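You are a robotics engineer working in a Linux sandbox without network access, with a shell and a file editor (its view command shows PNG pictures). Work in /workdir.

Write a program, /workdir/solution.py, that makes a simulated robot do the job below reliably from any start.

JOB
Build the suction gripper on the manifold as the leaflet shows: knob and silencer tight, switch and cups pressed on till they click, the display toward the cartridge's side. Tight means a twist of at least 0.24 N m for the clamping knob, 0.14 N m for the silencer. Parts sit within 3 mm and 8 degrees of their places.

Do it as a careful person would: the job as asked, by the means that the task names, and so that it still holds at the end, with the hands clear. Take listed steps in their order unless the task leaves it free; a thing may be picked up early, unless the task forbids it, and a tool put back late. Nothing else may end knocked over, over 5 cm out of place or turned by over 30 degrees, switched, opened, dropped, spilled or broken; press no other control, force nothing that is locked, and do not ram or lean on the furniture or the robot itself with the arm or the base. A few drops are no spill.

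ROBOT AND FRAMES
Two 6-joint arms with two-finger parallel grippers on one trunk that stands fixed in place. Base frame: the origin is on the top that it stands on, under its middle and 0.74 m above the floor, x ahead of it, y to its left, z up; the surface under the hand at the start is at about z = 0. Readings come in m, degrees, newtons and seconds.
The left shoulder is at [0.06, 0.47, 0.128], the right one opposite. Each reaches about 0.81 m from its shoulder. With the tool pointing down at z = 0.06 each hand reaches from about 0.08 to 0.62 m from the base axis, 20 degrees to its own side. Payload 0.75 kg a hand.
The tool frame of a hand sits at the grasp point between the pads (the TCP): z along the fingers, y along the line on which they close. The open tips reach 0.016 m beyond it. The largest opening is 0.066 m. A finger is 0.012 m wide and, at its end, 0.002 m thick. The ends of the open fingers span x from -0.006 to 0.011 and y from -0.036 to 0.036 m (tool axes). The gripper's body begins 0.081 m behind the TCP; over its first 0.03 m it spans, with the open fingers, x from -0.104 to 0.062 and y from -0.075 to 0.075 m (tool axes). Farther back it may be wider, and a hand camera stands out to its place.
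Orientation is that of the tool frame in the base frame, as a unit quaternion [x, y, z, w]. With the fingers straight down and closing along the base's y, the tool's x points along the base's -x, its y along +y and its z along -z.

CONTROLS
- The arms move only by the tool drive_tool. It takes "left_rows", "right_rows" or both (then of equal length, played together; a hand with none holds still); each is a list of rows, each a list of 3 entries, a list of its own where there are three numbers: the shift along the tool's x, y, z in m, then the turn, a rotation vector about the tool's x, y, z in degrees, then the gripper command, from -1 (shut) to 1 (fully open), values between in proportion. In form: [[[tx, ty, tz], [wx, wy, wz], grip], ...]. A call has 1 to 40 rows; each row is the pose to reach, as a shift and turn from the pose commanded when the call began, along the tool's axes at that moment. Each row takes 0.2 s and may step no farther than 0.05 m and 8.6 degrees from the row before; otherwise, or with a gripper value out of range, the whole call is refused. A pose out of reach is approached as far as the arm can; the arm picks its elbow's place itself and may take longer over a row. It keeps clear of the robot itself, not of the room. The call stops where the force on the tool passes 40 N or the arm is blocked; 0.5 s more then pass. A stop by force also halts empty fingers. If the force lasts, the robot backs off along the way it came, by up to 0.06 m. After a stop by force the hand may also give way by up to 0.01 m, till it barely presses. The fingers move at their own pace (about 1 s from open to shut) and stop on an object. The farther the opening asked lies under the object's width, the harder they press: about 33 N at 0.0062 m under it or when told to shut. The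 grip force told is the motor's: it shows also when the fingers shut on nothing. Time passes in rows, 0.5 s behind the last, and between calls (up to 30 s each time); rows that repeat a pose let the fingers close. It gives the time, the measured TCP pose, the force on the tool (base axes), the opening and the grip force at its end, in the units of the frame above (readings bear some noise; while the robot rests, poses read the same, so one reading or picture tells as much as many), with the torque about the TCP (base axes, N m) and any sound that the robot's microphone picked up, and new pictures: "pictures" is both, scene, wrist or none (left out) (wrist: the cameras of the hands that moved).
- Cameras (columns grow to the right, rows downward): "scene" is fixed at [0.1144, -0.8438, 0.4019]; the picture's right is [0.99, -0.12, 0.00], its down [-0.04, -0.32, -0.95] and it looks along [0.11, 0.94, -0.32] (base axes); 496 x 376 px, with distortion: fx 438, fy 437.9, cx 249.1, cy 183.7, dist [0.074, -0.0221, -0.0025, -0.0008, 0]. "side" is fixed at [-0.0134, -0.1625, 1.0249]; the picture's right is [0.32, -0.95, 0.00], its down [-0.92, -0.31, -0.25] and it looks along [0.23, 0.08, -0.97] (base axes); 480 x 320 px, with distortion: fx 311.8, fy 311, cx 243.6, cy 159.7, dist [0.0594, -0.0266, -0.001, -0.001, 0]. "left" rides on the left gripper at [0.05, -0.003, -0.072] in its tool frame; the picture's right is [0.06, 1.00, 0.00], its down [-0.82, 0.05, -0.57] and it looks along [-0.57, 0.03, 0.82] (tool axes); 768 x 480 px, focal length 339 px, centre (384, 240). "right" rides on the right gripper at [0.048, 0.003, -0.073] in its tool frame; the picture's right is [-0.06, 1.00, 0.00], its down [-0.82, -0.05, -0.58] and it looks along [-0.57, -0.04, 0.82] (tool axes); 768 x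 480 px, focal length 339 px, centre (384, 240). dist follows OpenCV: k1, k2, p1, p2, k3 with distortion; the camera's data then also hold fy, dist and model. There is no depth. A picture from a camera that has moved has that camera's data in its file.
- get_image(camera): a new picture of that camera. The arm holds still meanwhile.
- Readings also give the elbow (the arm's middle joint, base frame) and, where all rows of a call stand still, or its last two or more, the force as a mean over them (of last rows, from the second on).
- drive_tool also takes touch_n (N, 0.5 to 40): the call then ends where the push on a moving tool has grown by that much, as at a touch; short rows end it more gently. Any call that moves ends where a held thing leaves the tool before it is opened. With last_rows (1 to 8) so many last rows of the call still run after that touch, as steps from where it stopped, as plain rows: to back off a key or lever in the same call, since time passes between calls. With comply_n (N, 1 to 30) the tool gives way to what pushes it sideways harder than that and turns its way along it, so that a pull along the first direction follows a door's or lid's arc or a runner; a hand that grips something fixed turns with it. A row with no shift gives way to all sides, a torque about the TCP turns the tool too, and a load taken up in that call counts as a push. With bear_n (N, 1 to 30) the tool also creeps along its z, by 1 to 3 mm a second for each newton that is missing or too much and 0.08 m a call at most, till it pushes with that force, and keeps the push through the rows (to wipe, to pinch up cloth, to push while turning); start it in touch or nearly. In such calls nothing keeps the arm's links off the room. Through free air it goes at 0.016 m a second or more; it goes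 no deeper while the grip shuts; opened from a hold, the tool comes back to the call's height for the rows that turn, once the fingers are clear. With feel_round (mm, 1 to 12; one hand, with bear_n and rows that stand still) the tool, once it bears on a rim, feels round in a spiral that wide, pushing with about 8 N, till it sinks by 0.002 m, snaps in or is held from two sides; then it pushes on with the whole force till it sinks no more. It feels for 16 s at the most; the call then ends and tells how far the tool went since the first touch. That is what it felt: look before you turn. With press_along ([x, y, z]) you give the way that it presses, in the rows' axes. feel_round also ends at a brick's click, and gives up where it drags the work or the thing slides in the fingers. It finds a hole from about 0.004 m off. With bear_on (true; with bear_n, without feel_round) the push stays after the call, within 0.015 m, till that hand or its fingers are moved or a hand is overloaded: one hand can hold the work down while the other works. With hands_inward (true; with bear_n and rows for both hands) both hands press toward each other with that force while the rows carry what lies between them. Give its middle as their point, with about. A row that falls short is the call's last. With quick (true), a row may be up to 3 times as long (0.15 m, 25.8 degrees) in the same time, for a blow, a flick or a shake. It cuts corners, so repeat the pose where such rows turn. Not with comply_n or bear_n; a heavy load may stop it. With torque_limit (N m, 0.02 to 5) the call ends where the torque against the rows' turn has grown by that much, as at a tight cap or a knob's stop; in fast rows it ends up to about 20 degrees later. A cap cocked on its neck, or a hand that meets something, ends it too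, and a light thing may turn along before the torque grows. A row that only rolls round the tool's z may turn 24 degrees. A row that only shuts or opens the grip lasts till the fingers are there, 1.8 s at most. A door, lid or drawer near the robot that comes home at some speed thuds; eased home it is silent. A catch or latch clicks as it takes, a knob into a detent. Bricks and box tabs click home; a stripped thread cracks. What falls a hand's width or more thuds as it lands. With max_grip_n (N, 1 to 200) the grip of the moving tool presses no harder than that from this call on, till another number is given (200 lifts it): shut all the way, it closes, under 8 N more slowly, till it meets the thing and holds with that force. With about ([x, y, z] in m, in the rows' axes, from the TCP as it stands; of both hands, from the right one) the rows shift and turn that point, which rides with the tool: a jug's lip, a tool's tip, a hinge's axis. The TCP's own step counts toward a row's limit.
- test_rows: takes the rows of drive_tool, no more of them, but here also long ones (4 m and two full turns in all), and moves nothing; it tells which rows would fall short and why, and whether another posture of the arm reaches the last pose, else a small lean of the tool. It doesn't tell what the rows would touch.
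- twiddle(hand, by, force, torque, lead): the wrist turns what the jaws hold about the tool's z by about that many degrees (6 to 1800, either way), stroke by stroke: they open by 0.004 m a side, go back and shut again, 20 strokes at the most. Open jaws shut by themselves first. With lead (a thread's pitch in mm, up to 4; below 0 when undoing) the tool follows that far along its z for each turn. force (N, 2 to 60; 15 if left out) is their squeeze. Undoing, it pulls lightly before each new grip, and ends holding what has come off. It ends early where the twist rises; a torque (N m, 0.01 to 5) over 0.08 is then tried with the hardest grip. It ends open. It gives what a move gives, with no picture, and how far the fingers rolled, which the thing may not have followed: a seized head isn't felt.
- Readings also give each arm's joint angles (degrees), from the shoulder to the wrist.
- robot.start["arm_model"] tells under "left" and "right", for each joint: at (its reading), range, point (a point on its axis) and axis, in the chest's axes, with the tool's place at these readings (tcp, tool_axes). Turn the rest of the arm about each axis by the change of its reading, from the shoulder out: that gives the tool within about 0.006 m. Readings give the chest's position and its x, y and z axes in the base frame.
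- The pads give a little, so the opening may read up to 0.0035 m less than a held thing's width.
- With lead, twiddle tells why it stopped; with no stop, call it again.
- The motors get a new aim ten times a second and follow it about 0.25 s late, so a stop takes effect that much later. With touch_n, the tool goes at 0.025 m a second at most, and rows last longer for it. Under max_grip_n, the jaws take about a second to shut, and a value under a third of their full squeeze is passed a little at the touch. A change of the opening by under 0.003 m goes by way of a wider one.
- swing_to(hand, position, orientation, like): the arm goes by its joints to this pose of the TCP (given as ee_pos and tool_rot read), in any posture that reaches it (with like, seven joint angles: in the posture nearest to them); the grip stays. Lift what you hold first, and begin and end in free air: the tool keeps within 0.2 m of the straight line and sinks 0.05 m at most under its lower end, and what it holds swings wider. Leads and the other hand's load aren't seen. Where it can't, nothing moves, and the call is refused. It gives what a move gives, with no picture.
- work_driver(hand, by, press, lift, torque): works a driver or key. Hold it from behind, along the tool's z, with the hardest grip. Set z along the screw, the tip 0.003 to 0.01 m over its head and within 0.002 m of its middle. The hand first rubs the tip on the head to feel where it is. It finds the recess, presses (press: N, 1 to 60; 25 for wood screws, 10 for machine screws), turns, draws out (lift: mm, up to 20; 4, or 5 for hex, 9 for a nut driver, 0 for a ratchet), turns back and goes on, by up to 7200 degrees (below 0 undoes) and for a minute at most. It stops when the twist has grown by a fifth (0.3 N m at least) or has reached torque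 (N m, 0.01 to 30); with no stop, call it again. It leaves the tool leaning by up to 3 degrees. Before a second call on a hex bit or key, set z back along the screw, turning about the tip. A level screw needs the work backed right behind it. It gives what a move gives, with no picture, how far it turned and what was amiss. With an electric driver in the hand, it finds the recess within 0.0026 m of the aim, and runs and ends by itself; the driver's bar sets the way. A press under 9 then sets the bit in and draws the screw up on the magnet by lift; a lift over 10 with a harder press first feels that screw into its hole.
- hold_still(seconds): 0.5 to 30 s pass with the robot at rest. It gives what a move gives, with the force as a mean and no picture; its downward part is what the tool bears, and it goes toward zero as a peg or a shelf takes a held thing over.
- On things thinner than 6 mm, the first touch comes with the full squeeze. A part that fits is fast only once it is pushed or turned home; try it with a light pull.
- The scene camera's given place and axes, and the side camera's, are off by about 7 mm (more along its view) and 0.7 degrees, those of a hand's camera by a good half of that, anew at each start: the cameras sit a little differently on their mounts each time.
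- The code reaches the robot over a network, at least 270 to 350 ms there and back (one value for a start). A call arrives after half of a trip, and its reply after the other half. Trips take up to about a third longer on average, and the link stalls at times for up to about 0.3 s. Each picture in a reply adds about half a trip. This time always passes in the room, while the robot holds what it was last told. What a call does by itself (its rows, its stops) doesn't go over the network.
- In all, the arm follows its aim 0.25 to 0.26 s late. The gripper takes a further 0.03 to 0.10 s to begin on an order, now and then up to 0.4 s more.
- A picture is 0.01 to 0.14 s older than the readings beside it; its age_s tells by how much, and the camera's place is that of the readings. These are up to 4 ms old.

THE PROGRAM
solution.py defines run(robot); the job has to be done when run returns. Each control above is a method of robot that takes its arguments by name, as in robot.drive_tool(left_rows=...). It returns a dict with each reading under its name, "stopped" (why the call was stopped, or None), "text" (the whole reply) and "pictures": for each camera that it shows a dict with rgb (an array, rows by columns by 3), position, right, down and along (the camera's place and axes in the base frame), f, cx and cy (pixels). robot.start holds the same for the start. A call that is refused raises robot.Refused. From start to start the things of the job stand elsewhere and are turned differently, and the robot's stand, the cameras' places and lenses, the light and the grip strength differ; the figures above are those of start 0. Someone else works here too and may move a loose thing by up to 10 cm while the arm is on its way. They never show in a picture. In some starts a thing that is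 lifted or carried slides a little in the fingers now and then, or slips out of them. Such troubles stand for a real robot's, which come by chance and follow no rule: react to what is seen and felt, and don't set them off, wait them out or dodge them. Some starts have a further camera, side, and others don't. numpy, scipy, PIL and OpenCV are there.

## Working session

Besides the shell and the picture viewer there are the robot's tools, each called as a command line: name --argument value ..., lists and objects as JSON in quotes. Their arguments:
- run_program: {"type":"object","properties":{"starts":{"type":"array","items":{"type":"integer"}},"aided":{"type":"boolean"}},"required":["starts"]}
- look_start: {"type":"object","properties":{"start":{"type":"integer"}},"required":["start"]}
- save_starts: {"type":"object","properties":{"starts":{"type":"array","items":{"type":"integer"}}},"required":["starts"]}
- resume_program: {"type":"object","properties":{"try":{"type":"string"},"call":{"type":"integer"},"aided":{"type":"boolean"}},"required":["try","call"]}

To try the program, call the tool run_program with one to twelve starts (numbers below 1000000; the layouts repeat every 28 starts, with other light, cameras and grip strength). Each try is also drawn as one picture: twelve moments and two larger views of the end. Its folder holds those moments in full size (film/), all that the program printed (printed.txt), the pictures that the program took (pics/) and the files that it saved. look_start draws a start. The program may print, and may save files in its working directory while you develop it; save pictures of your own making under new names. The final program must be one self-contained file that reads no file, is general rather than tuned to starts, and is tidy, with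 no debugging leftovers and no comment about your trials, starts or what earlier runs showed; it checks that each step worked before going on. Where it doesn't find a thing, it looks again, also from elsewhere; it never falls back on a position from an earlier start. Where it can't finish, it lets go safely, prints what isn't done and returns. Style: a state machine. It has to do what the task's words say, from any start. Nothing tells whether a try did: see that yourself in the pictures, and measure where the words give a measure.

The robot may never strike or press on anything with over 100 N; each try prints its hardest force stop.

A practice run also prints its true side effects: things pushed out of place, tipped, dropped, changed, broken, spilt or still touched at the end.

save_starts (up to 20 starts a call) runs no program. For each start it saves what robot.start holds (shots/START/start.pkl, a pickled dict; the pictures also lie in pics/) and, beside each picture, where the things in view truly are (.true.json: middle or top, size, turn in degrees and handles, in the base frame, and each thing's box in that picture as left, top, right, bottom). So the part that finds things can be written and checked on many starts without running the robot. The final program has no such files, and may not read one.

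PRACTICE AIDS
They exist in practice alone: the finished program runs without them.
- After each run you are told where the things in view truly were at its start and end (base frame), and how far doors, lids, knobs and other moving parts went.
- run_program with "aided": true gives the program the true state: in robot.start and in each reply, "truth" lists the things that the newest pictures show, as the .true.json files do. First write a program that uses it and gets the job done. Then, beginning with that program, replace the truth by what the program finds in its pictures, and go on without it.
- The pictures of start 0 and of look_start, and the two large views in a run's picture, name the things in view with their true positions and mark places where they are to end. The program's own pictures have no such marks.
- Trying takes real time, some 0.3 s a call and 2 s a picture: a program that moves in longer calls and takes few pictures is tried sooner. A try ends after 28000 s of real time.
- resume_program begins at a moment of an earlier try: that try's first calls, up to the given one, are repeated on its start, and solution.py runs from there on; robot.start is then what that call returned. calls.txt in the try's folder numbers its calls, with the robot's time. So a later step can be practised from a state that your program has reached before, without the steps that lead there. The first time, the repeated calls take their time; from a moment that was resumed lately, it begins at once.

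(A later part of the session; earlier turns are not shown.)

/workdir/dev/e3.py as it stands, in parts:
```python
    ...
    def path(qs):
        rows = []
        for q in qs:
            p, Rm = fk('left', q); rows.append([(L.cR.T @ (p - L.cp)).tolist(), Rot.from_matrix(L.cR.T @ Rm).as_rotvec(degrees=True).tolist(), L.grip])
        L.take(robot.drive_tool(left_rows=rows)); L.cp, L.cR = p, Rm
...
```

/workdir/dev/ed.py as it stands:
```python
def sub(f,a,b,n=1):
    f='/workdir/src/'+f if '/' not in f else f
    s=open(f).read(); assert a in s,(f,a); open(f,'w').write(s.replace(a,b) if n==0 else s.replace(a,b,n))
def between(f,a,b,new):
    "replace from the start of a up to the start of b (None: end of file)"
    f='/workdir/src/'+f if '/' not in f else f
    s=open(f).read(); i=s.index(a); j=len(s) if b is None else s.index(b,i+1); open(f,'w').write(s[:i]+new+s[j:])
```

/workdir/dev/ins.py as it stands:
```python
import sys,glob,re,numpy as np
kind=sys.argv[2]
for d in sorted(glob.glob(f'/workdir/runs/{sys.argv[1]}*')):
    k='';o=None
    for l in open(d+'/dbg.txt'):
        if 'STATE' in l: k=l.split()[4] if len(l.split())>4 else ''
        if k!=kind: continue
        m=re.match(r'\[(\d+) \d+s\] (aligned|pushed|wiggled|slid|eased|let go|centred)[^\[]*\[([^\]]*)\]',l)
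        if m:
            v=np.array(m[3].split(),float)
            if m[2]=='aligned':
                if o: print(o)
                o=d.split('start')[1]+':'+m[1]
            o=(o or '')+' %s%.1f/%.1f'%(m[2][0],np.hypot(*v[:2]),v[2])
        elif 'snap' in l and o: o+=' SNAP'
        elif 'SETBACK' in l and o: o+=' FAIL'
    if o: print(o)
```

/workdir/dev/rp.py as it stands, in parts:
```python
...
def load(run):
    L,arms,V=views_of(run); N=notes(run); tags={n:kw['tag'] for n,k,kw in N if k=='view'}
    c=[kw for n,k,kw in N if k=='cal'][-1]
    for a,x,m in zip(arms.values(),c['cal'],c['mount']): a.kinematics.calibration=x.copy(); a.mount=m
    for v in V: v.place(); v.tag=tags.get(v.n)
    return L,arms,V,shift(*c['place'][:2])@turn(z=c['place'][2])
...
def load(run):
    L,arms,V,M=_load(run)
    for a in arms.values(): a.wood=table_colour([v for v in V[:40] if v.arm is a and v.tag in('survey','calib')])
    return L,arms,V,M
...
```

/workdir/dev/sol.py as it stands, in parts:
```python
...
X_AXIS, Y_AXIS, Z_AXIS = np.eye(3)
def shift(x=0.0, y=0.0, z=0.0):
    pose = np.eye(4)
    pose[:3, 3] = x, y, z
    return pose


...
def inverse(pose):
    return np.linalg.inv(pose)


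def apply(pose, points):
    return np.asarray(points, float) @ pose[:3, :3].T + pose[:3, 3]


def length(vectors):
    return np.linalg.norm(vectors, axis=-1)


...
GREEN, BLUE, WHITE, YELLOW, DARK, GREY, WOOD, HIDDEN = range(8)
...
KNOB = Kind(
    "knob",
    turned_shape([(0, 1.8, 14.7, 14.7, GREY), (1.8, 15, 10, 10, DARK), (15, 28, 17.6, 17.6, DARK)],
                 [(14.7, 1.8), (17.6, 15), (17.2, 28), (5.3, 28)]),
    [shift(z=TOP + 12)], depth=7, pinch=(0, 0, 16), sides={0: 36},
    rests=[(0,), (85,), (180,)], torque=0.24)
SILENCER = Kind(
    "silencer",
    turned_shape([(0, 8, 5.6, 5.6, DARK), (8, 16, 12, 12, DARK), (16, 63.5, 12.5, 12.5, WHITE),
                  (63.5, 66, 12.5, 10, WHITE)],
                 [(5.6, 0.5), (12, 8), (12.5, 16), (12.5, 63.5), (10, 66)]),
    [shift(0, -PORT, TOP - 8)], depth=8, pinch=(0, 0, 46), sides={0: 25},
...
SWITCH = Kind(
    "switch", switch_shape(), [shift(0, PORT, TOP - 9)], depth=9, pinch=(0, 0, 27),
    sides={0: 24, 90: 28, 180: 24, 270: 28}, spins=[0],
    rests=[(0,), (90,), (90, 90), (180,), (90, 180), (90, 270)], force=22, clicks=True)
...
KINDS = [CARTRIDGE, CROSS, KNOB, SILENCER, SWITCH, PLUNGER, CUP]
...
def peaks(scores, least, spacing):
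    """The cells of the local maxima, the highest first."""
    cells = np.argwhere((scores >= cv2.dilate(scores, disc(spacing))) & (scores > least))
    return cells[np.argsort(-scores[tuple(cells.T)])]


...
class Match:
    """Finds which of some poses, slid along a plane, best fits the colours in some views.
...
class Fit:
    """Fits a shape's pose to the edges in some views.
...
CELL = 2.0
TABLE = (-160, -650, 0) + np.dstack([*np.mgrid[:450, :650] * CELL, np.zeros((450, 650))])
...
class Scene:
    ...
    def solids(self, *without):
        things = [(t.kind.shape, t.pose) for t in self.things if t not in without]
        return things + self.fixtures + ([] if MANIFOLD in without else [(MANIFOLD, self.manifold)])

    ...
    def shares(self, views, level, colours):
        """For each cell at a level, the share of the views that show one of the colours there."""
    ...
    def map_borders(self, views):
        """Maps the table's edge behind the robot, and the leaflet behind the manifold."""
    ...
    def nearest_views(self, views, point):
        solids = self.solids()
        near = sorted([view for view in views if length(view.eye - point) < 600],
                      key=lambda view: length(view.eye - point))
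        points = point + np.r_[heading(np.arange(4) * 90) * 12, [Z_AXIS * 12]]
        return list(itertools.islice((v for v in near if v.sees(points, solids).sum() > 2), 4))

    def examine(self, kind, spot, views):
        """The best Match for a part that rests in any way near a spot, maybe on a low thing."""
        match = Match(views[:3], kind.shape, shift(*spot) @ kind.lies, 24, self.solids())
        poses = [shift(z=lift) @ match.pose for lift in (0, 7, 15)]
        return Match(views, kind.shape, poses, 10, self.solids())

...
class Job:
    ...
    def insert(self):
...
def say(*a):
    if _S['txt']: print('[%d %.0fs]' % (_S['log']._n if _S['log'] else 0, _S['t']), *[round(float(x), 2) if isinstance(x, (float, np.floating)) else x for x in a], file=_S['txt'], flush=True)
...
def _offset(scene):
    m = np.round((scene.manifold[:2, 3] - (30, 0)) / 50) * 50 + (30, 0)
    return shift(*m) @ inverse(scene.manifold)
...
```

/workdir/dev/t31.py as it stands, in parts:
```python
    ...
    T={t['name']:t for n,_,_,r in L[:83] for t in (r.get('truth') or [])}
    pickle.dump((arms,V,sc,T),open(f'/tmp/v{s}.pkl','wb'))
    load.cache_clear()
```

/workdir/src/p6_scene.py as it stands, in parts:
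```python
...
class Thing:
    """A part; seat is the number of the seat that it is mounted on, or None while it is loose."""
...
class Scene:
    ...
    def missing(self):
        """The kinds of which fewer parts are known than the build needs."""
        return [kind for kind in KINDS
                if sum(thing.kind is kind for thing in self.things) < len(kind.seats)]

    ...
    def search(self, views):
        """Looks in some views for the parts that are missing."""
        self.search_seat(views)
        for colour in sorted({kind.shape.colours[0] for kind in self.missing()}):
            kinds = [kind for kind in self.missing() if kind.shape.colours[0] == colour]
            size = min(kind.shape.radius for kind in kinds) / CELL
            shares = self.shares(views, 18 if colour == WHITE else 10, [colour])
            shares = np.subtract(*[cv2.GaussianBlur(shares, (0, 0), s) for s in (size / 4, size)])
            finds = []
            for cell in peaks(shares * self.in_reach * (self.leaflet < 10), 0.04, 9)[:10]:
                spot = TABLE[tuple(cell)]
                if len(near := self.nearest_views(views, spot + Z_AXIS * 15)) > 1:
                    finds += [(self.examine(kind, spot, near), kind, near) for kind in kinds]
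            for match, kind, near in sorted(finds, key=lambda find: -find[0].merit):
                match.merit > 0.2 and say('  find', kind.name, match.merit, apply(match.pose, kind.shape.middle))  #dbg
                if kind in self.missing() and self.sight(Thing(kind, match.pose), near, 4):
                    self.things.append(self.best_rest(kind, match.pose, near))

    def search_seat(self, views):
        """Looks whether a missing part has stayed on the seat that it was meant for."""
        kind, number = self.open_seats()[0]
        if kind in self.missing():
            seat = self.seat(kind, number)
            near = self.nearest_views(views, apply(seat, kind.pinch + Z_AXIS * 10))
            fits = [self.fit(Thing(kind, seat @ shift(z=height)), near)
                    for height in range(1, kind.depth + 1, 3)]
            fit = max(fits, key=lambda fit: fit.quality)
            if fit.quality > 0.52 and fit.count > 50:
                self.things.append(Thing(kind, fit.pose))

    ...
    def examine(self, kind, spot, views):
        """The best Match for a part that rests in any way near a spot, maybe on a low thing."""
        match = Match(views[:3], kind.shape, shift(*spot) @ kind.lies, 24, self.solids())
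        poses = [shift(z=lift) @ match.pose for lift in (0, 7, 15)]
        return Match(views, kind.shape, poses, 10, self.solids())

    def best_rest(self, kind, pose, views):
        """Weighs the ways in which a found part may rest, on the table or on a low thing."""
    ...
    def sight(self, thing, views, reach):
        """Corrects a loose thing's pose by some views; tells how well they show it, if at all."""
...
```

View /workdir/v/a.png

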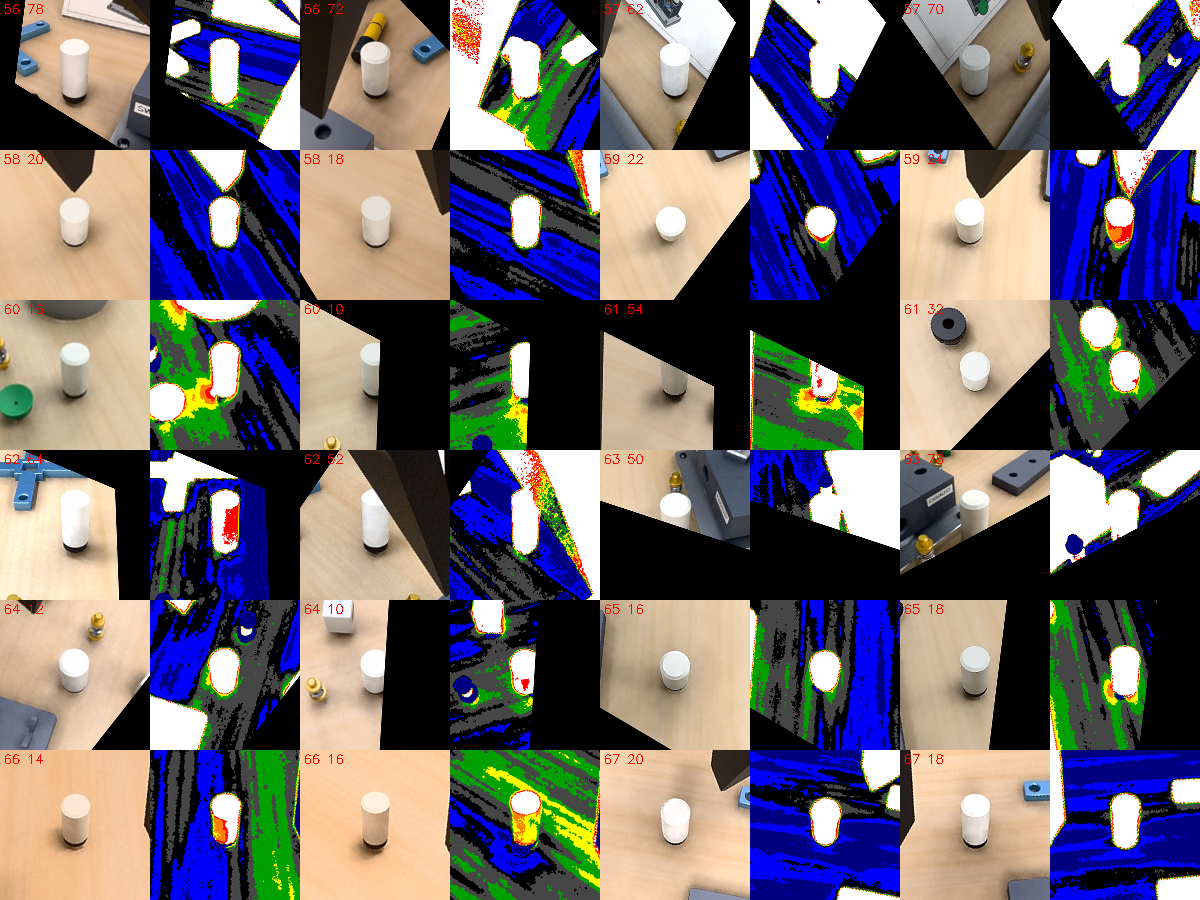

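```bash
cd /workdir/dev && cat > t33.py <<'EOF'
from rp import *
import pickle,sys,time
for s in map(int,sys.argv[1:]):
    arms,V,sc,T=pickle.load(open(f'/tmp/v{s}.pkl','rb')); sc.map_borders(V); t0=time.time()
    P={k:[apply(inverse(S._offset(sc)),np.array(t['centre'])*1000) for n,t in T.items() if k.name in n and 'holder' not in n] for k in KINDS}
    for colour,kinds,levels in ((WHITE,[SILENCER,SWITCH],(18,40,62)),(DARK,[KNOB],(10,24))):
        size = min(kind.shape.radius for kind in kinds) / CELL
        sh=np.mean([sc.shares(V,l,[colour]) for l in levels],0)
        sh = np.subtract(*[cv2.GaussianBlur(sh, (0, 0), q) for q in (size / 4, size)])
        R=[]
        for i,cell in enumerate(peaks(sh * sc.in_reach * (sc.leaflet < 10), 0.03, 9)[:20]):
            spot=TABLE[tuple(cell)]; near=sc.nearest_views(V,spot+Z_AXIS*15)
            if len(near)<2: continue
            for k in kinds:
                m=sc.examine(k,spot,near); mid=apply(m.pose,k.shape.middle)
                f=Fit(near,k.shape,m.pose,shift(*mid),(3,3,1.5,.3,.3,6),sc.solids(),(6,4,3,2))
                R.append((min(length(mid-p) for p in P[k])<12,k.name[:3],i,round(float(sh[tuple(cell)]),2),round(m.merit,2),round(f.quality,2),f.count))
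        print(s,'true',[r[1:] for r in R if r[0]],'false',[r[1:] for r in sorted([r for r in R if not r[0]],key=lambda r:-r[5])[:3]],round(time.time()-t0))
EOF
(python3 t33.py 56 57 58 59 60 61 > /tmp/a1 &  python3 t33.py 62 63 64 65 66 67 > /tmp/a2; wait); cat /tmp/a1 /tmp/a2 | sed 's/np.float64//g'
```

```text
56 true [('sil', 0, 0.66, (0.94), 0.77, 596), ('swi', 1, 0.61, (0.68), 0.71, 474)] false [('sil', 1, 0.61, (0.13), 0.39, 593), ('sil', 8, 0.26, (0.05), 0.26, 474), ('swi', 0, 0.66, (0.66), 0.24, 355)] 9
56 true [('kno', 0, 0.65, (0.87), 0.71, 522)] false [('kno', 14, 0.12, (-0.16), 0.29, 394), ('kno', 11, 0.13, (-0.39), 0.28, 489), ('kno', 12, 0.12, (-0.31), 0.28, 375)] 14
57 true [('sil', 0, 0.68, (0.89), 0.7, 609), ('swi', 1, 0.46, (0.8), 0.78, 302)] false [('swi', 3, 0.33, (0.31), 0.25, 180), ('swi', 0, 0.68, (0.66), 0.21, 394), ('sil', 3, 0.33, (0.05), 0.2, 488)] 8
57 true [('kno', 1, 0.64, (0.86), 0.81, 499)] false [('kno', 17, 0.11, (-0.29), 0.38, 368), ('kno', 12, 0.13, (0.2), 0.31, 150), ('kno', 19, 0.11, (-0.33), 0.3, 396)] 12
58 true [('sil', 0, 0.67, (0.73), 0.81, 521), ('swi', 1, 0.53, (0.84), 0.73, 325)] false [('swi', 0, 0.67, (0.56), 0.37, 352), ('swi', 17, 0.24, (0.32), 0.22, 215), ('swi', 15, 0.26, (0.25), 0.19, 282)] 7
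58 true [('kno', 1, 0.62, (0.8), 0.74, 507)] false [('kno', 13, 0.13, (-0.02), 0.32, 260), ('kno', 6, 0.21, (-0.29), 0.28, 147), ('kno', 18, 0.1, (-0.35), 0.26, 392)] 11
59 true [('sil', 0, 0.63, (0.58), 0.51, 490), ('swi', 1, 0.54, (0.84), 0.62, 405)] false [('swi', 0, 0.63, (0.44), 0.35, 340), ('sil', 18, 0.1, (-0.01), 0.28, 519), ('swi', 15, 0.11, (-0.01), 0.25, 271)] 11
59 true [('kno', 0, 0.64, (0.84), 0.64, 510)] false [('kno', 9, 0.14, (-0.59), 0.35, 155), ('kno', 19, 0.08, (-0.43), 0.28, 268), ('kno', 16, 0.09, (-0.38), 0.25, 215)] 16
60 true [('swi', 0, 0.66, (0.77), 0.79, 399), ('sil', 1, 0.64, (0.77), 0.85, 448)] false [('swi', 1, 0.64, (0.56), 0.43, 284), ('swi', 14, 0.11, (-0.45), 0.29, 397), ('swi', 18, 0.1, (-0.62), 0.29, 215)] 11
60 true [('kno', 1, 0.63, (0.79), 0.85, 545)] false [('kno', 19, 0.11, (-0.3), 0.26, 368), ('kno', 17, 0.11, (-0.33), 0.25, 387), ('kno', 6, 0.19, (0.02), 0.22, 264)] 16
61 true [('sil', 0, 0.64, (0.84), 0.78, 407), ('swi', 1, 0.45, (0.69), 0.81, 442)] false [('sil', 1, 0.45, (0.14), 0.27, 565), ('sil', 10, 0.13, (-0.43), 0.26, 433), ('swi', 2, 0.33, (0.19), 0.21, 325)] 12
61 true [('kno', 0, 0.62, (0.87), 0.72, 502)] false [('kno', 16, 0.12, (-0.29), 0.33, 389), ('kno', 14, 0.13, (-0.44), 0.31, 545), ('kno', 1, 0.54, (0.03), 0.27, 426)] 16
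62 true [('sil', 0, 0.65, (0.87), 0.86, 568), ('swi', 1, 0.49, (0.82), 0.74, 408)] false [('swi', 0, 0.65, (0.52), 0.3, 335), ('sil', 1, 0.49, (0.32), 0.25, 530), ('sil', 14, 0.24, (-0.01), 0.25, 501)] 11
62 true [('kno', 0, 0.63, (0.82), 0.89, 467)] false [('kno', 8, 0.16, (-0.31), 0.43, 173), ('kno', 1, 0.62, (0.16), 0.32, 382), ('kno', 11, 0.15, (0.12), 0.32, 307)] 16
63 true [('swi', 0, 0.64, (0.88), 0.66, 420), ('sil', 1, 0.52, (0.71), 0.72, 530)] false [('sil', 8, 0.24, (-0.11), 0.4, 483), ('sil', 0, 0.64, (0.25), 0.24, 609), ('swi', 1, 0.52, (0.5), 0.22, 334)] 10
63 true [('kno', 0, 0.63, (0.83), 0.83, 446)] false [('kno', 1, 0.59, (0.3), 0.28, 391), ('kno', 10, 0.14, (0.12), 0.26, 317), ('kno', 15, 0.12, (-0.14), 0.26, 134)] 15
64 true [('sil', 0, 0.64, (0.82), 0.85, 422), ('swi', 1, 0.46, (0.84), 0.81, 402)] false [('swi', 0, 0.64, (0.72), 0.4, 276), ('swi', 7, 0.32, (0.25), 0.27, 417), ('sil', 3, 0.36, (-0.18), 0.23, 535)] 8
64 true [('kno', 1, 0.64, (0.87), 0.76, 382)] false [('kno', 16, 0.12, (-0.16), 0.31, 309), ('kno', 13, 0.13, (-0.06), 0.28, 387), ('kno', 11, 0.13, (0.11), 0.27, 324)] 13
65 true [('sil', 0, 0.7, (0.86), 0.77, 521), ('swi', 1, 0.6, (0.86), 0.71, 409)] false [('swi', 0, 0.7, (0.48), 0.35, 370), ('swi', 19, 0.13, (0.28), 0.31, 291), ('sil', 19, 0.13, (0.12), 0.26, 377)] 11
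65 true [('kno', 0, 0.64, (0.9), 0.74, 389)] false [('kno', 7, 0.16, (-0.28), 0.39, 131), ('kno', 8, 0.15, (-0.31), 0.38, 380), ('kno', 19, 0.1, (-0.35), 0.34, 341)] 16
66 true [('sil', 0, 0.42, (-0.06), 0.85, 622), ('swi', 1, 0.4, (0.77), 0.77, 439)] false [('sil', 1, 0.4, (0.19), 0.29, 592), ('sil', 9, 0.14, (0.09), 0.29, 486), ('swi', 12, 0.13, (-0.37), 0.29, 372)] 11
66 true [('kno', 0, 0.65, (0.85), 0.75, 457)] false [('kno', 9, 0.15, (-0.25), 0.36, 159), ('kno', 10, 0.14, (-0.28), 0.34, 195), ('kno', 1, 0.62, (0.1), 0.3, 482)] 15
67 true [('sil', 0, 0.65, (0.51), 0.86, 542), ('swi', 1, 0.52, (0.84), 0.75, 355)] false [('sil', 7, 0.22, (-0.22), 0.38, 592), ('swi', 0, 0.65, (0.27), 0.36, 367), ('sil', 1, 0.52, (0.42), 0.3, 489)] 10
67 true [('kno', 1, 0.6, (0.87), 0.78, 525)] false [('kno', 18, 0.1, (-0.04), 0.39, 385), ('kno', 7, 0.18, (0.07), 0.31, 361), ('kno', 19, 0.08, (-0.44), 0.29, 280)] 14
```

```bash
cd /workdir/dev && cat > /tmp/e.py <<'EOF'
import sys; sys.path.insert(0,'/workdir/dev')
from ed import *
between('p6_scene.py','''            size = min(kind.shape.radius for kind in kinds) / CELL''','''    def search_seat(''','''            finds = []
            for spot in self.spots(views, colour, min(kind.shape.radius for kind in kinds)):
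                if len(near := self.nearest_views(views, spot + Z_AXIS * 15)) > 1:
                    things = [self.examine(kind, spot, near) for kind in kinds]
                    finds += [(self.sight(thing, near, 4), thing, near) for thing in things]
            for rating, thing, near in sorted(finds, key=lambda find: -find[0]):
                rating and say('  find', thing.kind.name, rating, thing.middle)  #dbg
                if rating and thing.kind in self.missing() and self.sight(thing, near, 4):
                    self.things.append(self.best_rest(thing.kind, thing.pose, near))

    def spots(self, views, colour, radius):
        """The places on the table where the views agree most on a small patch of a colour."""
        levels = (18, 40, 62) if colour == WHITE else (10,)
        shares = np.mean([self.shares(views, level, [colour]) for level in levels], 0)
        patch, around = (cv2.GaussianBlur(shares, (0, 0), radius / CELL / n) for n in (4, 1))
        cells = peaks((patch - around) * self.in_reach * (self.leaflet < 10), 0.04, 9)
        return TABLE[tuple(cells[:12].T)]

''')
sub('p6_scene.py','''"""The best Match for a part that rests in any way near a spot, maybe on a low thing."""''','''"""The best guess at a part that rests in any way near a spot, maybe on a low thing."""''')
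sub('p6_scene.py','''        return Match(views, kind.shape, poses, 10, self.solids())
''','''        return Thing(kind, Match(views, kind.shape, poses, 10, self.solids()).pose)
''')
EOF
python3 /tmp/e.py; python3 ins.py 015 cup; python3 ins.py 015 switch; python3 ins.py 015 cross
```

```text
56:556 a0.2/12.7 p0.6/6.4 SNAP w0.2/0.4 p0.2/0.3 p0.2/0.3 e0.4/0.3 l1.5/-3.6
56:587 a0.8/11.8 p1.2/2.2 SNAP p1.0/1.1 p1.0/1.0 e0.8/1.0 l0.5/1.0
56:615 a0.6/12.9 p1.2/2.3 SNAP p0.3/0.0 p0.4/0.0 e0.2/0.1 l1.2/0.4
56:640 a0.4/13.4 p0.7/6.9 SNAP w0.7/1.0 p0.8/1.0 p0.9/1.0 e0.8/1.0 l2.6/-3.5
 l5.4/-6.7
57:638 a0.7/12.5 p0.8/6.6 SNAP w1.2/1.4 p1.3/1.3 p1.3/1.2 e1.3/1.2 l1.5/-2.7
57:666 a0.5/12.4 SNAP p1.5/1.0 p1.0/0.6 p0.4/0.6 e0.4/0.6 l2.7/-5.0 FAIL
57:711 a0.3/12.2 SNAP p1.1/0.7 p1.8/0.8 p2.1/0.7 e2.1/0.7 l1.9/-11.7
57:748 a0.3/13.2 p1.4/6.6 w2.6/2.5 p2.9/1.9 SNAP p2.5/0.5 e2.5/0.6 l3.8/-0.7
 l5.5/-3.9
58:489 a0.3/12.7 p0.6/7.5 SNAP w1.3/1.4 p1.3/1.4 p1.3/1.4 e1.2/1.3 l1.2/1.4
58:529 a0.6/10.3 p0.7/7.5 SNAP w1.1/2.1 p0.9/3.9 p1.2/1.2 e0.6/1.1 l1.4/0.7
58:559 a0.2/12.6 p0.8/2.7 SNAP p0.8/0.7 p0.8/0.7 e0.8/0.7 l0.4/0.7
58:582 a0.4/13.5 p1.0/1.2 SNAP p1.0/0.5 p1.2/0.5 e1.2/0.5 l0.9/0.5
 l4.5/-1.7
59:722 a0.1/13.0 SNAP p1.6/0.8 p1.7/0.8 p1.7/0.7 e1.7/0.8 l1.1/-4.4
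59:749 a0.5/12.2 p0.7/1.1 p0.5/1.0 SNAP p0.8/0.3 e0.8/0.4 l0.3/-4.2 FAIL
59:787 a0.3/13.5 p0.2/6.1 SNAP w0.3/0.4 p0.3/0.4 p0.3/0.3 e0.3/0.3 l2.0/-6.4
59:811 a0.2/11.7 p0.6/8.3 w0.7/8.3 w0.9/8.2 w1.8/8.2 p1.4/8.2 p1.3/7.9 w1.9/7.9 p1.9/7.8 w1.6/7.7 p1.7/7.5 w2.6/6.8 p2.8/5.8 w1.8/2.1 e1.8/2.3 FAIL
59:833 a0.5/13.1 p0.8/7.9 w1.0/7.9 w1.2/7.8 w2.2/8.2 p2.0/8.0 p2.0/8.0 w2.7/7.8 p2.7/7.7 w3.2/7.3 p3.2/7.3 w2.4/7.3 p2.4/7.2 w2.6/6.9 e2.6/7.0 FAIL l1.2/-1.4
59:876 a0.3/13.9 p0.4/7.7 w2.5/7.0 w3.4/6.6 SNAP w3.9/-0.0 p3.5/-0.0 p2.7/-0.5 e2.8/-0.5 l2.9/-4.0
 l3.2/-3.1
60:480 a0.2/13.3 p0.5/6.6 SNAP w0.8/0.4 p0.9/0.4 p0.9/0.4 e0.9/0.4 l1.2/0.4
60:507 a0.2/11.5 p1.0/2.1 SNAP p0.9/1.0 p0.8/1.0 e0.7/1.0 l1.8/-3.9
60:531 a0.1/13.6 p0.2/7.5 SNAP w0.9/1.3 p0.9/1.3 p0.9/1.2 e0.8/1.2 l0.6/1.3
60:563 a0.2/15.2 p1.3/9.4 w2.0/9.8 w2.4/9.7 w3.1/9.4 p3.1/9.3 p3.1/9.2 w3.8/9.1 p3.7/8.9 w4.3/8.7 p4.4/8.3 w2.3/0.8 p1.4/1.1 w1.7/1.0 e2.0/1.1 FAIL
60:589 a0.4/12.2 p1.0/7.9 SNAP w0.9/1.3 p1.0/1.3 p0.8/1.3 e0.8/1.3 l0.4/-2.7
61:682 a0.4/12.5 SNAP p0.9/0.4 p0.9/0.4 p1.1/0.2 e1.4/0.3 l1.4/0.5
61:711 a0.5/14.4 SNAP p0.2/1.1 p0.6/1.0 p1.0/1.1 e1.2/1.1 l0.4/-3.7
61:735 a0.4/11.7 p0.1/6.7 SNAP w0.4/0.9 p0.2/0.8 p0.4/0.7 e0.6/0.7 l0.8/0.9
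61:767 a0.5/11.8 SNAP p2.2/2.5 p1.6/1.6 p1.4/1.5 e1.4/1.6 l1.9/0.9
62:522 a0.0/12.7 p0.6/7.6 SNAP w1.5/0.9 p1.4/0.9 p1.4/0.9 e1.4/0.8 l1.3/0.9
62:553 a0.6/12.5 p1.2/6.9 SNAP w0.7/1.2 p0.7/1.2 p0.7/1.2 e0.7/1.2 l1.6/-2.2
62:588 a0.5/14.3 p0.6/4.9 p0.6/3.9 SNAP p0.8/1.1 e0.5/1.1 l0.4/1.2
62:614 a0.2/12.1 p0.3/7.9 SNAP w0.7/1.9 p0.7/1.9 p0.6/1.9 e0.2/1.9 l0.7/-0.1
63:581 a0.2/12.3 p2.4/1.8 p1.4/1.4 SNAP p0.8/0.8 e0.9/1.0 l1.8/-2.5
63:613 a0.7/10.6 p3.2/2.7 p2.1/1.9 SNAP p2.3/1.1 e2.4/1.1 l2.5/0.4
63:640 a0.6/13.2 p0.3/5.9 SNAP w0.6/0.1 p0.3/0.0 p0.2/-0.1 e0.3/0.0 l0.4/-4.5
63:669 a0.5/11.1 p2.4/9.7 w5.1/9.7 w4.6/9.5 w4.3/9.4 p5.0/8.8 p4.7/8.2 w4.5/1.1 p4.5/0.8 w3.8/0.7 p3.5/0.6 w3.9/0.4 p3.5/0.4 w2.1/-1.9 e2.3/-1.6 FAIL
63:690 a0.2/12.0 p0.8/3.0 SNAP p0.7/0.7 p0.9/0.7 e1.0/0.7 l1.5/-2.8
 l2.9/-2.0 l0.5/0.9
64:568 a0.6/13.5 SNAP p1.3/0.7 p0.9/0.7 p0.9/0.7 e1.1/0.7 l0.6/0.7
64:596 a0.3/13.6 p1.0/1.8 SNAP p0.6/0.9 p0.5/0.8 e0.1/0.8 l1.2/-3.7
64:632 a0.9/12.8 SNAP p1.0/0.6 p0.8/0.5 p0.7/0.5 e0.6/0.5 l0.8/-2.9
64:661 a0.4/11.4 p0.8/7.2 SNAP w0.7/0.9 p0.8/0.8 p0.8/0.8 e0.9/0.8 l1.9/-1.9
65:522 a0.5/12.6 p0.3/6.6 w0.8/2.5 p1.0/2.0 SNAP p1.1/0.5 e1.2/0.6 l1.4/-0.3
65:554 a0.7/12.2 p1.6/7.9 SNAP w0.5/1.1 p0.2/1.0 p0.1/0.9 e1.2/1.2 l2.3/-2.6
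65:590 a0.8/12.8 p2.0/4.8 SNAP p2.1/1.4 p1.0/1.0 e1.1/1.1 l1.9/0.7
65:620 a0.4/12.9 p0.5/7.4 w1.2/4.5 p1.2/2.7 SNAP p1.1/1.1 e1.5/1.1 l1.7/1.0
 l3.6/-4.8
 l1.8/1.6 l1.6/1.7
67:604 a0.4/12.7 p1.0/1.7 SNAP p1.0/0.7 p1.0/0.6 e1.0/0.6 l1.4/0.8
67:632 a0.5/12.1 p0.8/2.2 SNAP p0.2/1.1 p0.4/0.9 e0.8/0.9 l0.7/1.1
67:665 a0.4/11.3 SNAP p1.8/1.4 p1.5/1.4 p1.0/1.4 e1.0/1.4 l1.0/1.5
67:692 a0.2/11.5 p0.6/7.0 w0.9/1.7 SNAP p0.6/0.8 p0.6/0.7 e0.5/0.7 l0.5/0.9
 l3.5/-2.8 l1.6/-0.6
56:407 a0.4/10.8 p0.5/7.2 w1.2/1.2 p1.6/0.6 SNAP p1.5/-0.8 e1.4/-0.8 l0.9/-2.3
 l2.1/-0.3
57:461 a0.5/11.8 p4.8/8.7 w5.3/8.7 w5.3/8.7 w5.5/8.7 p5.6/8.6 p5.6/8.5 w6.3/8.5 p6.4/8.5 w6.2/8.5 p6.3/8.4 w6.1/8.4 p6.1/8.3 w5.8/8.2 e5.8/8.5 FAIL
57:483 a0.5/12.2 p1.7/3.2 p1.6/1.1 SNAP p1.6/-0.2 e1.7/-0.2 l1.7/-2.2
58:356 a0.3/13.2 p1.1/1.1 p1.0/0.3 SNAP p1.3/-0.5 e1.3/-0.5 l1.4/-0.5
59:545 a0.4/10.7 p1.4/2.8 p1.3/0.0 SNAP p1.7/-0.8 e1.7/-0.7 l0.5/-4.2
60:347 a0.0/12.9 p1.6/2.8 p2.1/-0.0 SNAP p1.9/-0.9 e1.9/-0.9 l1.5/-2.3
 l2.1/-1.3 FAIL
61:517 a0.4/12.8 p1.4/8.2 SNAP w1.0/-0.6 p1.1/-0.7 p1.0/-0.7 e1.0/-0.7 l1.4/-0.6
 l2.2/-0.7
62:374 a0.6/12.7 p0.6/1.6 SNAP p0.6/-0.7 p0.6/-0.8 e0.7/-0.7 l1.1/-0.8
63:434 a0.3/13.1 p1.5/4.0 p1.7/1.6 SNAP p1.6/-0.1 e1.6/-0.1 l1.2/-1.1
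64:414 a0.3/11.1 p0.6/2.1 p0.7/0.8 SNAP p0.6/0.0 e0.6/-0.1 l1.8/-0.1
65:371 a0.4/13.0 p0.9/5.5 p1.3/-0.0 SNAP p1.8/-1.3 e1.9/-1.4 l1.2/-1.7
67:450 a0.3/11.5 p1.0/3.8 p1.4/3.6 SNAP p1.2/-0.0 e1.0/-0.0 l1.1/0.1
56:162 a0.4/7.9 p0.7/4.6 w0.8/2.2 p0.7/1.8 p0.8/0.5 e0.8/0.6 l1.0/0.4
57:196 a0.5/10.4 p1.4/8.5 w3.1/6.2 w2.8/4.2 p2.7/4.1 p2.9/4.0 w2.9/4.0 e2.9/4.0 FAIL
57:218 a0.5/11.1 p2.2/7.7 w3.5/6.2 w1.9/5.4 w1.9/4.3 p1.6/3.7 p1.6/3.7 w1.6/3.6 e1.6/3.8 l2.4/1.9
58:177 a0.3/11.9 p1.5/7.1 w2.1/5.8 w1.5/3.8 p1.4/3.8 p1.4/3.7 w1.6/3.7 e1.5/3.8 l2.0/3.7
59:204 a0.2/12.4 p1.7/3.3 p1.9/2.8 p1.9/0.3 e1.8/0.6 l3.2/-1.4
60:164 a0.3/12.5 p1.3/2.8 p1.2/2.7 p1.2/2.6 e1.4/0.8 l0.8/0.7
61:181 a0.7/11.5 p2.0/8.0 w3.4/3.2 p3.4/3.1 p3.3/3.1 w3.2/2.8 e3.3/3.0 l3.2/2.9
62:176 a0.1/12.3 p1.5/7.8 w1.7/6.8 w1.5/4.9 w1.6/3.6 p1.6/3.6 p1.6/3.6 w1.6/3.6 e1.8/3.6 l1.6/3.6
63:237 a0.2/12.8 p1.7/7.1 w1.1/1.6 p1.2/1.1 p1.3/0.9 e1.2/1.1 l0.6/-1.4
64:204 a0.4/10.1 p0.3/6.5 w0.7/1.9 p0.7/1.9 p0.8/1.5 e0.7/1.4 l0.7/1.4
65:172 a0.4/11.5 p1.2/0.4 p1.1/0.3 p1.1/0.2 e1.1/0.2 l3.8/-2.5
66:244 a0.6/10.3 p1.3/6.9 w0.4/4.0 p0.4/4.0 p0.5/2.4 e0.5/2.4 l0.4/0.7
67:182 a0.9/12.3 p1.4/8.0 w1.0/7.5 w0.7/2.0 p0.6/1.8 p0.6/1.5 e0.7/1.5 l1.7/1.3
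```

```bash
cd /workdir/dev && cat t21.py; python3 t21.py 015_start57 456 463; python3 t21.py 015_start63 664 672; python3 t21.py 015_start60 558 566; awk -F'[][ ]' '$2>=660 && $2<=672' ../runs/015_start63/dbg.txt | cut -c1-200
```

```text
import sys; sys.path.insert(0,'/workdir/dev')
from rp import *
run,a,b=sys.argv[1],int(sys.argv[2]),int(sys.argv[3])
N=[(n,kw) for n,k,kw in notes(run) if k=='drive' and a<=n<=b]
p=None
for n,kw in N:
    K=Kinematics(kw['side'],np.array([60,-470*MIRROR[kw['side']],128.]))
    load=K.gravity(kw['joints']); sag=Arm.SOFTNESS*load; band=np.array([0.15, 0.15, 0.1, 0.17, 0.24, 0.2]) + 0.092 * abs(load)
    if p is None: print('joints',kw['joints'],'band',band,'sag',sag, 'lev', length(K.levers(kw['joints'],np.zeros(3))))
    else: print(n,'dc',(kw['command']-p['command'])[:5],'dq',(kw['joints']-p['joints'])[:5],'lead',(kw['command']-kw['joints']+sag)[:5])
    p=kw
joints [ 48.3   25.09  79.98   4.    69.19 -40.5 ] band [0.15 0.79 0.42 0.18 0.25 0.2 ] sag [ 0.    1.08  0.42 -0.04  0.06 -0.  ] lev [8.57 8.59 7.24 3.26 3.49 0.  ]
457 dc [ 0.    0.    1.24  0.   -1.41] dq [-0.   -0.02  0.43 -0.   -0.67] lead [-0.22  0.15  0.9   0.34 -0.52]
458 dc [ 0.    0.    0.38  0.   -0.56] dq [-0.02  0.    0.31 -0.01 -0.59] lead [-0.2   0.15  0.96  0.35 -0.49]
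459 dc [0.21 0.   0.   0.   0.79] dq [ 0.03  0.02  0.58  0.31 -0.12] lead [-0.02  0.13  0.38  0.03  0.42]
460 dc [-0.3   0.   -0.64  0.    0.  ] dq [-0.03 -0.02 -0.09 -0.11  0.42] lead [-0.29  0.14 -0.16  0.15  0.  ]
461 dc [-0.04  0.    0.    0.   -1.21] dq [ 0.02  0.01 -0.19 -0.09 -0.7 ] lead [-0.35  0.14  0.03  0.24 -0.51]
462 dc [-0.    1.19  0.1  -0.02 -0.27] dq [-0.02  0.45 -0.11 -0.01 -1.03] lead [-0.34  0.89  0.24  0.22  0.25]
463 dc [0. 0. 0. 0. 0.] dq [-0.11  0.08 -0.11  0.2  -0.  ] lead [-0.23  0.81  0.35  0.02  0.25]
joints [64.06 20.09 80.59 -4.52 70.7  16.4 ] band [0.15 0.76 0.43 0.18 0.25 0.2 ] sag [ 0.    1.03  0.43  0.04  0.08 -0.  ] lev [8.45 8.45 7.18 3.29 3.49 0.  ]
665 dc [0.07 0.   0.   0.   0.17] dq [ 0.05 -0.01  0.42 -0.08 -0.28] lead [ 0.25  0.54  0.34 -0.35  0.  ]
666 dc [ 0.    0.   -0.32  0.    0.3 ] dq [0.01 0.02 0.02 0.01 0.01] lead [ 0.24  0.53 -0.01 -0.36  0.29]
667 dc [ 0.    0.   -0.18  0.    0.  ] dq [-0.    0.01 -0.   -0.    0.1 ] lead [ 0.24  0.52 -0.19 -0.36  0.2 ]
668 dc [ 0.    0.   -0.24  0.    0.  ] dq [ 0.02  0.02 -0.12  0.01  0.37] lead [ 0.22  0.5  -0.3  -0.36 -0.18]
669 dc [ 0.    0.    0.    0.   -0.67] dq [ 0.13 -0.01 -0.03 -0.23 -0.52] lead [ 0.09  0.51 -0.27 -0.14 -0.32]
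670 dc [0.   1.16 0.12 0.04 0.04] dq [ 0.01  0.41 -0.36 -0.09 -0.08] lead [ 0.08  1.26  0.21 -0.   -0.2 ]
671 dc [0. 0. 0. 0. 0.] dq [ 0.11  0.25 -0.33 -0.3  -0.3 ] lead [-0.03  1.02  0.54  0.3   0.1 ]
672 dc [0. 0. 0. 0. 0.] dq [-0.09  0.01  0.02  0.2   0.11] lead [ 0.06  1.01  0.53  0.09 -0.01]
joints [70.37 25.12 72.63 -1.61 75.62 29.8 ] band [0.15 0.8  0.43 0.17 0.25 0.2 ] sag [0.   1.1  0.43 0.03 0.07 0.  ] lev [8.76 8.76 6.97 3.38 3.49 0.  ]
559 dc [0.   0.   0.   0.   0.82] dq [-0.09  0.02  0.4   0.   -0.01] lead [-0.29  0.86  0.15  0.07  0.5 ]
560 dc [ 0.16  0.    0.    0.   -1.1 ] dq [-0.04  0.02  0.05  0.02 -0.2 ] lead [-0.09  0.84  0.1   0.04 -0.4 ]
561 dc [ 0.1   0.    0.    0.   -0.16] dq [-0.    0.14 -0.01 -0.   -0.03] lead [ 0.01  0.7   0.11  0.04 -0.53]
562 dc [ 0.11  0.   -1.08  0.    1.49] dq [ 0.11  0.   -0.05  0.    0.44] lead [ 0.01  0.7  -0.92  0.04  0.52]
563 dc [ 0.    0.   -0.39  0.    0.  ] dq [ 0.01  0.01 -1.05  0.    0.66] lead [ 0.    0.69 -0.26  0.04 -0.14]
564 dc [0.   1.58 0.11 0.01 0.04] dq [ 0.02  0.75 -0.14 -0.03 -0.18] lead [-0.02  1.53 -0.    0.07  0.08]
565 dc [0. 0. 0. 0. 0.] dq [ 0.08  0.12 -0.24 -0.11  0.11] lead [-0.1   1.41  0.23  0.18 -0.03]
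566 dc [0. 0. 0. 0. 0.] dq [ 0.03  0.04 -0.05 -0.09 -0.08] lead [-0.14  1.37  0.28  0.27  0.05]
[660 1276s] STATE align cup
[661 1276s] held 0.81 67 [ 0.27 -0.01 -0.44 -0.2   0.25  0.18] slid 0.93 0.8 [ 0.33 -0.   -0.53 -0.27  0.42  0.09] open 30.0
[661 1276s]   truth cup [ 0.2  0.1 -0.7] yaw -25.0 tilt 0 mine 0.38
[661 1276s] base 0.85 33 [ 0.81  1.53 -0.36 -0.25  0.05 -0.4 ]
[662 1279s]   steer [-0.53 -0.24 -1.7 ] [-1.  1.  1. -1. -1.]
[663 1280s] held 0.82 68 [ 0.24  0.01 -0.59 -0.07  0.06  0.06] slid 0.93 0.65 [ 0.03  0.22  0.44  0.3  -4.23 -0.07] open 30.0
[663 1280s]   truth cup [ 0.8  0.6 -0.9] yaw -26.0 tilt 0 mine 0.5
[663 1280s] base 0.76 25 [ 0.39  1.3   0.06 -0.02  0.05 -0.36]
[663 1280s]   steer [-0.65 -0.01 -4.94] [-1.  1.  1. -1. -1.]
[664 1281s]   steer [-0.63 -0.25 -0.23] [ 0.56  1.    1.   -1.   -1.  ]
[665 1282s]   steer [-0.    0.48  1.86] [ 1.    1.    1.   -1.   -0.32]
[666 1283s]   steer [0.13 0.61 2.15] [ 1.    1.    0.25 -1.    0.87]
[667 1284s]   steer [0.28 0.93 2.24] [ 1.    1.   -0.17 -1.    0.87]
[668 1285s]   steer [0.85 1.56 1.92] [ 1.    1.   -1.   -1.    0.87]
[669 1286s]   steer [-0.01 -0.54  1.4 ] [ 1.  1. -1. -1. -1.]
[669 1286s] aligned [ 0.39  0.37 11.1  -0.22  0.18  0.1 ] F [-1.5 -3.   0.3] open 30.0
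[669 1286s] STATE insert cup
[670 1288s] pushed 8.1 2.0 [ 2.31  0.81  9.69 -0.16  0.03  0.1 ] F [-2.6 -6.2  7.8] open 30.0
[671 1291s] wiggled [ 4.9   1.53  9.72 -0.33 -0.39  0.18] F [ 1.4  1.8 10.5] open 30.0
[672 1294s] wiggled [ 4.36  1.37  9.46 -0.09 -0.12  0.21] F [-0.8 -0.9  5.7] open 30.0
```

```bash
cd /workdir/dev && p(){ awk -F'[][ ]' -v a=$2 -v b=$3 '$2>=a && $2<=b' ../runs/$1/dbg.txt | grep -v steer | cut -c1-170; }; p 015_start57 185 232; p 015_start62 168 190;  p 015_start58 177 190
```

```text
[187 414s] gripped 19.6 20.0
[188 415s] held 0.83 192 [ 0.53  0.2  -0.41 -0.38  0.27  1.04] slid 0.61 0.43 [-1.64 -0.43  1.65 -0.63 -7.21  1.02] open 19.6
[188 415s]   truth cross plate [-1.6 -0.  -0.7] yaw 93.0 tilt 0 mine 0.21
[188 415s] STATE carry cross plate
[190 421s] STATE align cross plate
[191 422s] held 0.86 191 [ 0.03  0.02 -0.12 -0.09 -0.07 -0.18] slid 0.65 0.49 [ -1.48   0.88  -3.34  -1.07 -13.37  -0.19] open 19.6
[191 422s]   truth cross plate [ 0.2 -0.2 -0.8] yaw 45.0 tilt 0 mine 0.08
[191 422s] base 0.81 53 [ 0.38 -0.21 -0.02 -0.14  0.46 -0.54]
[193 426s] held 0.85 191 [ 0.01  0.01 -0.02 -0.02  0.05 -0.02] slid 0.68 0.45 [ -2.37  -0.03   1.12   0.5  -11.86   0.04] open 19.6
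[193 426s]   truth cross plate [-0.1  0.4 -0.3] yaw 45.0 tilt 1 mine 0.57
[193 426s] base 0.81 52 [ 0.43 -0.07 -0.24 -0.28  0.22 -0.47]
[196 429s] aligned [-0.22 -0.44 10.39 -0.11  0.74 -0.18] F [-1.7  3.2 -2.2] open 19.6
[196 429s] STATE insert cross plate
[197 431s] pushed 8.4 2.0 [ 1.42  0.17  8.5   0.13  0.48 -0.05] F [-3.7  5.8  5.8] open 19.6
[198 434s] wiggled [ 3.03  0.7   6.16 -0.03  0.54  0.09] F [-2.6  3.6  4.5] open 19.6
[199 437s] wiggled [2.42 1.46 4.17 0.2  0.89 0.01] F [-6.   7.5  0.4] open 19.6
[199 437s] STATE press cross plate
[200 438s] pushed 2.0 0.0 [ 2.36  1.4   4.08  0.2   0.87 -0.04] F [-5.1  7.5  3.3] open 19.6
[201 439s] pushed 0.0 5.0 [ 2.48  1.42  4.02  0.05  0.94 -0.16] F [-3.9  4.7  9.9] open 19.6
[202 442s] wiggled [ 2.49  1.42  3.98  0.2   0.88 -0.04] F [-2.7  6.3  9.5] open 19.6
[203 444s] eased [ 2.55  1.4   4.03  0.04  0.95 -0.01] F [-2.5  4.7  5.7] open 19.6
[203 444s] SETBACK the cross plate did not go home
[203 444s] STATE recover cross plate
[204 446s] STATE carry cross plate
[206 450s] STATE align cross plate
[207 451s] held 0.26 195 [ 0.19  0.44  0.08  0.2  -0.15 -0.28] slid 0.59 0.48 [ -3.09   1.7   -3.07  -0.34 -12.88  -0.47] open 19.6
[207 451s]   truth cross plate [-4.   1.5  6.7] yaw 45.0 tilt 7 mine 12.81
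[207 451s] base 0.7 57 [ 0.48 -0.21 -0.01 -0.12  0.37 -0.43]
[214 460s] held 0.34 184 [ 1.07 -1.    0.01 -0.49 -0.06  0.28] slid 0.67 0.56 [ 2.19 -2.28  0.47  0.58  1.55 -0.04] open 19.6
[214 460s]   truth cross plate [-0.9  1.9  3.3] yaw 45.0 tilt 12 mine 2.4
[214 460s] base 0.79 42 [ 0.34 -0.41  0.16 -0.04  0.14 -0.1 ]
[218 465s] aligned [ 0.46  0.26 11.13 -0.9   1.7   0.12] F [ 3.2 -4.9 -0.5] open 19.6
[218 465s] STATE insert cross plate
[219 466s] pushed 9.1 2.0 [ 2.11  0.43  7.71 -0.76  1.38  0.13] F [-1.9  2.2  0.3] open 19.6
[220 469s] wiggled [ 3.38  0.9   6.17 -0.92  1.44 -0.02] F [ 3.  -3.4  3.4] open 19.6
[221 472s] wiggled [ 1.82  0.69  5.4  -0.82  1.49  0.14] F [ 4.1 -4.4  7.6] open 19.6
[222 475s] wiggled [ 1.69  0.81  4.29 -0.7   1.79  0.13] F [ 4.8 -4.8  6.1] open 19.6
[222 475s] STATE press cross plate
[223 477s] pushed 2.0 0.0 [ 1.44  0.72  3.69 -0.75  1.64  0.25] F [ 4.1 -5.1  8.7] open 19.6
[224 478s] pushed 0.0 5.0 [ 1.39  0.71  3.74 -0.84  1.86  0.25] F [-4.   5.7  5.5] open 19.6
[225 481s] wiggled [ 1.36  0.85  3.6  -0.64  1.95  0.09] F [-6.5  8.2  2.8] open 19.6
[226 482s] eased [ 1.39  0.77  3.75 -0.74  2.15  0.08] F [-6.1  9.3 -0.4] open 19.6
[226 482s] STATE release cross plate
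[227 484s] let go [ 2.36 -0.65  1.87 -1.05  2.02  0.09] F [ 4.1 -4.6  4.2] open 33.6
[228 486s] STATE check cross plate
[230 490s] in seat cross plate 0.75 179 [ 0.   -0.33  0.76  0.06  0.01 -0.07]
[230 490s] TRUTH cross plate [0.  0.  0.4] yaw 45.0 tilt 0 mine 0.0
[230 490s] STATE choose cross plate
[230 490s] PLAN knob right seat None cost 7.01 [ 0.   48.    0.01  0.  ] from [ 157.97 -131.64   12.81] to [156. -64.   0.]
[230 490s] STATE reach knob
[168 367s] gripped 19.5 20.0
[169 368s] held 0.85 217 [-0.23  0.01 -0.06  0.08  0.13  0.25] slid 0.59 0.46 [-1.76 -0.39  0.32  0.04 -6.39  0.25] open 19.5
[169 368s]   truth cross plate [-1.3 -0.2  0.2] yaw 178.0 tilt 0 mine 0.17
[169 368s] STATE carry cross plate
[171 374s] STATE align cross plate
[172 376s] held 0.83 217 [ 0.03  0.03 -0.22 -0.07 -0.07 -0.04] slid 0.64 0.49 [-2.41 -0.36  2.52  0.19 -5.97 -0.04] open 19.5
[172 376s]   truth cross plate [-0.4  0.2  0.1] yaw 135.0 tilt 0 mine 0.18
[172 376s] base 0.85 59 [ 0.38 -0.47 -0.61 -0.32  0.34 -0.52]
[176 381s] held 0.83 217 [-0.01  0.01  0.01  0.05 -0.03 -0.01] slid 0.61 0.53 [-1.05 -0.42 -0.17  0.85 -4.82  0.17] open 19.5
[176 381s]   truth cross plate [ 0.3 -0.  -0.1] yaw 134.0 tilt 1 mine 0.64
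[176 381s] base 0.82 67 [ 0.15 -0.25 -0.1  -0.1   0.03 -0.08]
[176 381s] aligned [-0.06  0.07 12.28 -0.55  0.69 -0.53] F [-3.6  4.8 -2.6] open 19.5
[176 381s] STATE insert cross plate
[177 383s] pushed 10.3 2.0 [ 1.48 -0.2   7.78 -0.55  0.69 -0.53] F [-6.6  8.8  2.4] open 19.5
[178 386s] wiggled [ 1.72  0.1   6.75 -0.51  0.84 -0.28] F [-2.3  2.6  6.1] open 19.5
[179 389s] wiggled [ 1.35  0.63  4.87 -0.41  0.88 -0.27] F [-5.7  6.4  0.5] open 19.5
[180 392s] wiggled [ 1.42  0.7   3.58 -0.41  0.88 -0.27] F [-5.6  8.3  1. ] open 19.5
[180 392s] STATE press cross plate
[181 394s] pushed 2.0 0.0 [ 1.42  0.78  3.57 -0.4   0.88 -0.42] F [-1.   1.7  7.2] open 19.5
[182 395s] pushed 0.0 5.0 [ 1.42  0.78  3.57 -0.4   0.88 -0.42] F [-6.4  8.9  7.6] open 19.5
[183 398s] wiggled [ 1.44  0.79  3.65 -0.35  1.03 -0.26] F [-4.   5.2  6.6] open 19.5
[184 400s] eased [ 1.59  0.79  3.65 -0.35  1.03 -0.26] F [-4.3  6.1  3.1] open 19.5
[184 400s] STATE release cross plate
[185 402s] let go [ 1.44  0.79  3.65 -0.35  1.03 -0.26] F [ 0.2 -0.4  0.6] open 34.4
[186 405s] STATE check cross plate
[188 408s] in seat cross plate 0.83 170 [-0.23  0.18  0.73  0.04  0.2  -0.03]
[188 408s] TRUTH cross plate [0.  0.  0.4] yaw 135.0 tilt 0 mine 0.0
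[188 408s] STATE choose cross plate
[188 408s] PLAN knob left seat 0 cost 4.04 [ 0.   48.    4.03  0.01] from [100.54  73.21  14.8 ] to [381.64  49.89  70.  ]
[188 408s] STATE reach knob
[190 414s] sight knob 0.88 0.84 114 [0. 0. 0.] [ 0.01 -0.03 -0.05 -0.03  0.1   0.  ]
[177 391s] aligned [ 0.22 -0.16 11.95 -0.07  0.36 -0.1 ] F [-1.1  2.  -2.1] open 19.4
[177 391s] STATE insert cross plate
[178 392s] pushed 10.0 2.0 [ 1.5  -0.25  7.14 -0.07  0.36 -0.09] F [-3.7  4.8  5.9] open 19.4
[179 396s] wiggled [ 2.05  0.09  5.75  0.04  0.4  -0.09] F [-3.9  4.7  5.1] open 19.4
[180 399s] wiggled [1.4  0.42 3.75 0.3  0.9  0.08] F [-3.7  4.6  5.6] open 19.4
[180 399s] STATE press cross plate
[181 400s] pushed 2.0 0.0 [1.32 0.46 3.79 0.16 0.96 0.07] F [-3.6  4.   8.3] open 19.4
[182 401s] pushed 0.0 5.0 [1.37 0.45 3.71 0.1  0.81 0.07] F [-4.4  6.5 11.6] open 19.4
[183 404s] wiggled [1.51 0.45 3.71 0.1  0.81 0.07] F [-5.5  8.1 11.6] open 19.4
[184 406s] eased [1.44 0.42 3.81 0.25 1.   0.18] F [-3.9  6.1  8. ] open 19.4
[184 406s] STATE release cross plate
[185 408s] let go [1.98 0.12 3.74 0.18 0.86 0.33] F [ 0.5 -0.4 -0.1] open 34.3
[186 411s] STATE check cross plate
[188 414s] in seat cross plate 0.83 170 [0.06 0.02 0.74 0.04 0.19 0.34]
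[188 414s] TRUTH cross plate [-0.   0.   0.4] yaw 45.0 tilt 0 mine 0.0
[188 414s] STATE choose cross plate
[188 414s] PLAN knob left seat 0 cost 0.43 [ 0.   48.    0.43  0.  ] from [ 90.1  100.8   13.55] to [331.66  96.22  70.  ]
[188 414s] STATE reach knob
[190 419s] sight knob 0.87 0.75 114 [2.29 1.14 0.  ] [-0.9  -0.64  0.18 -0.    0.01 -0.  ]
```

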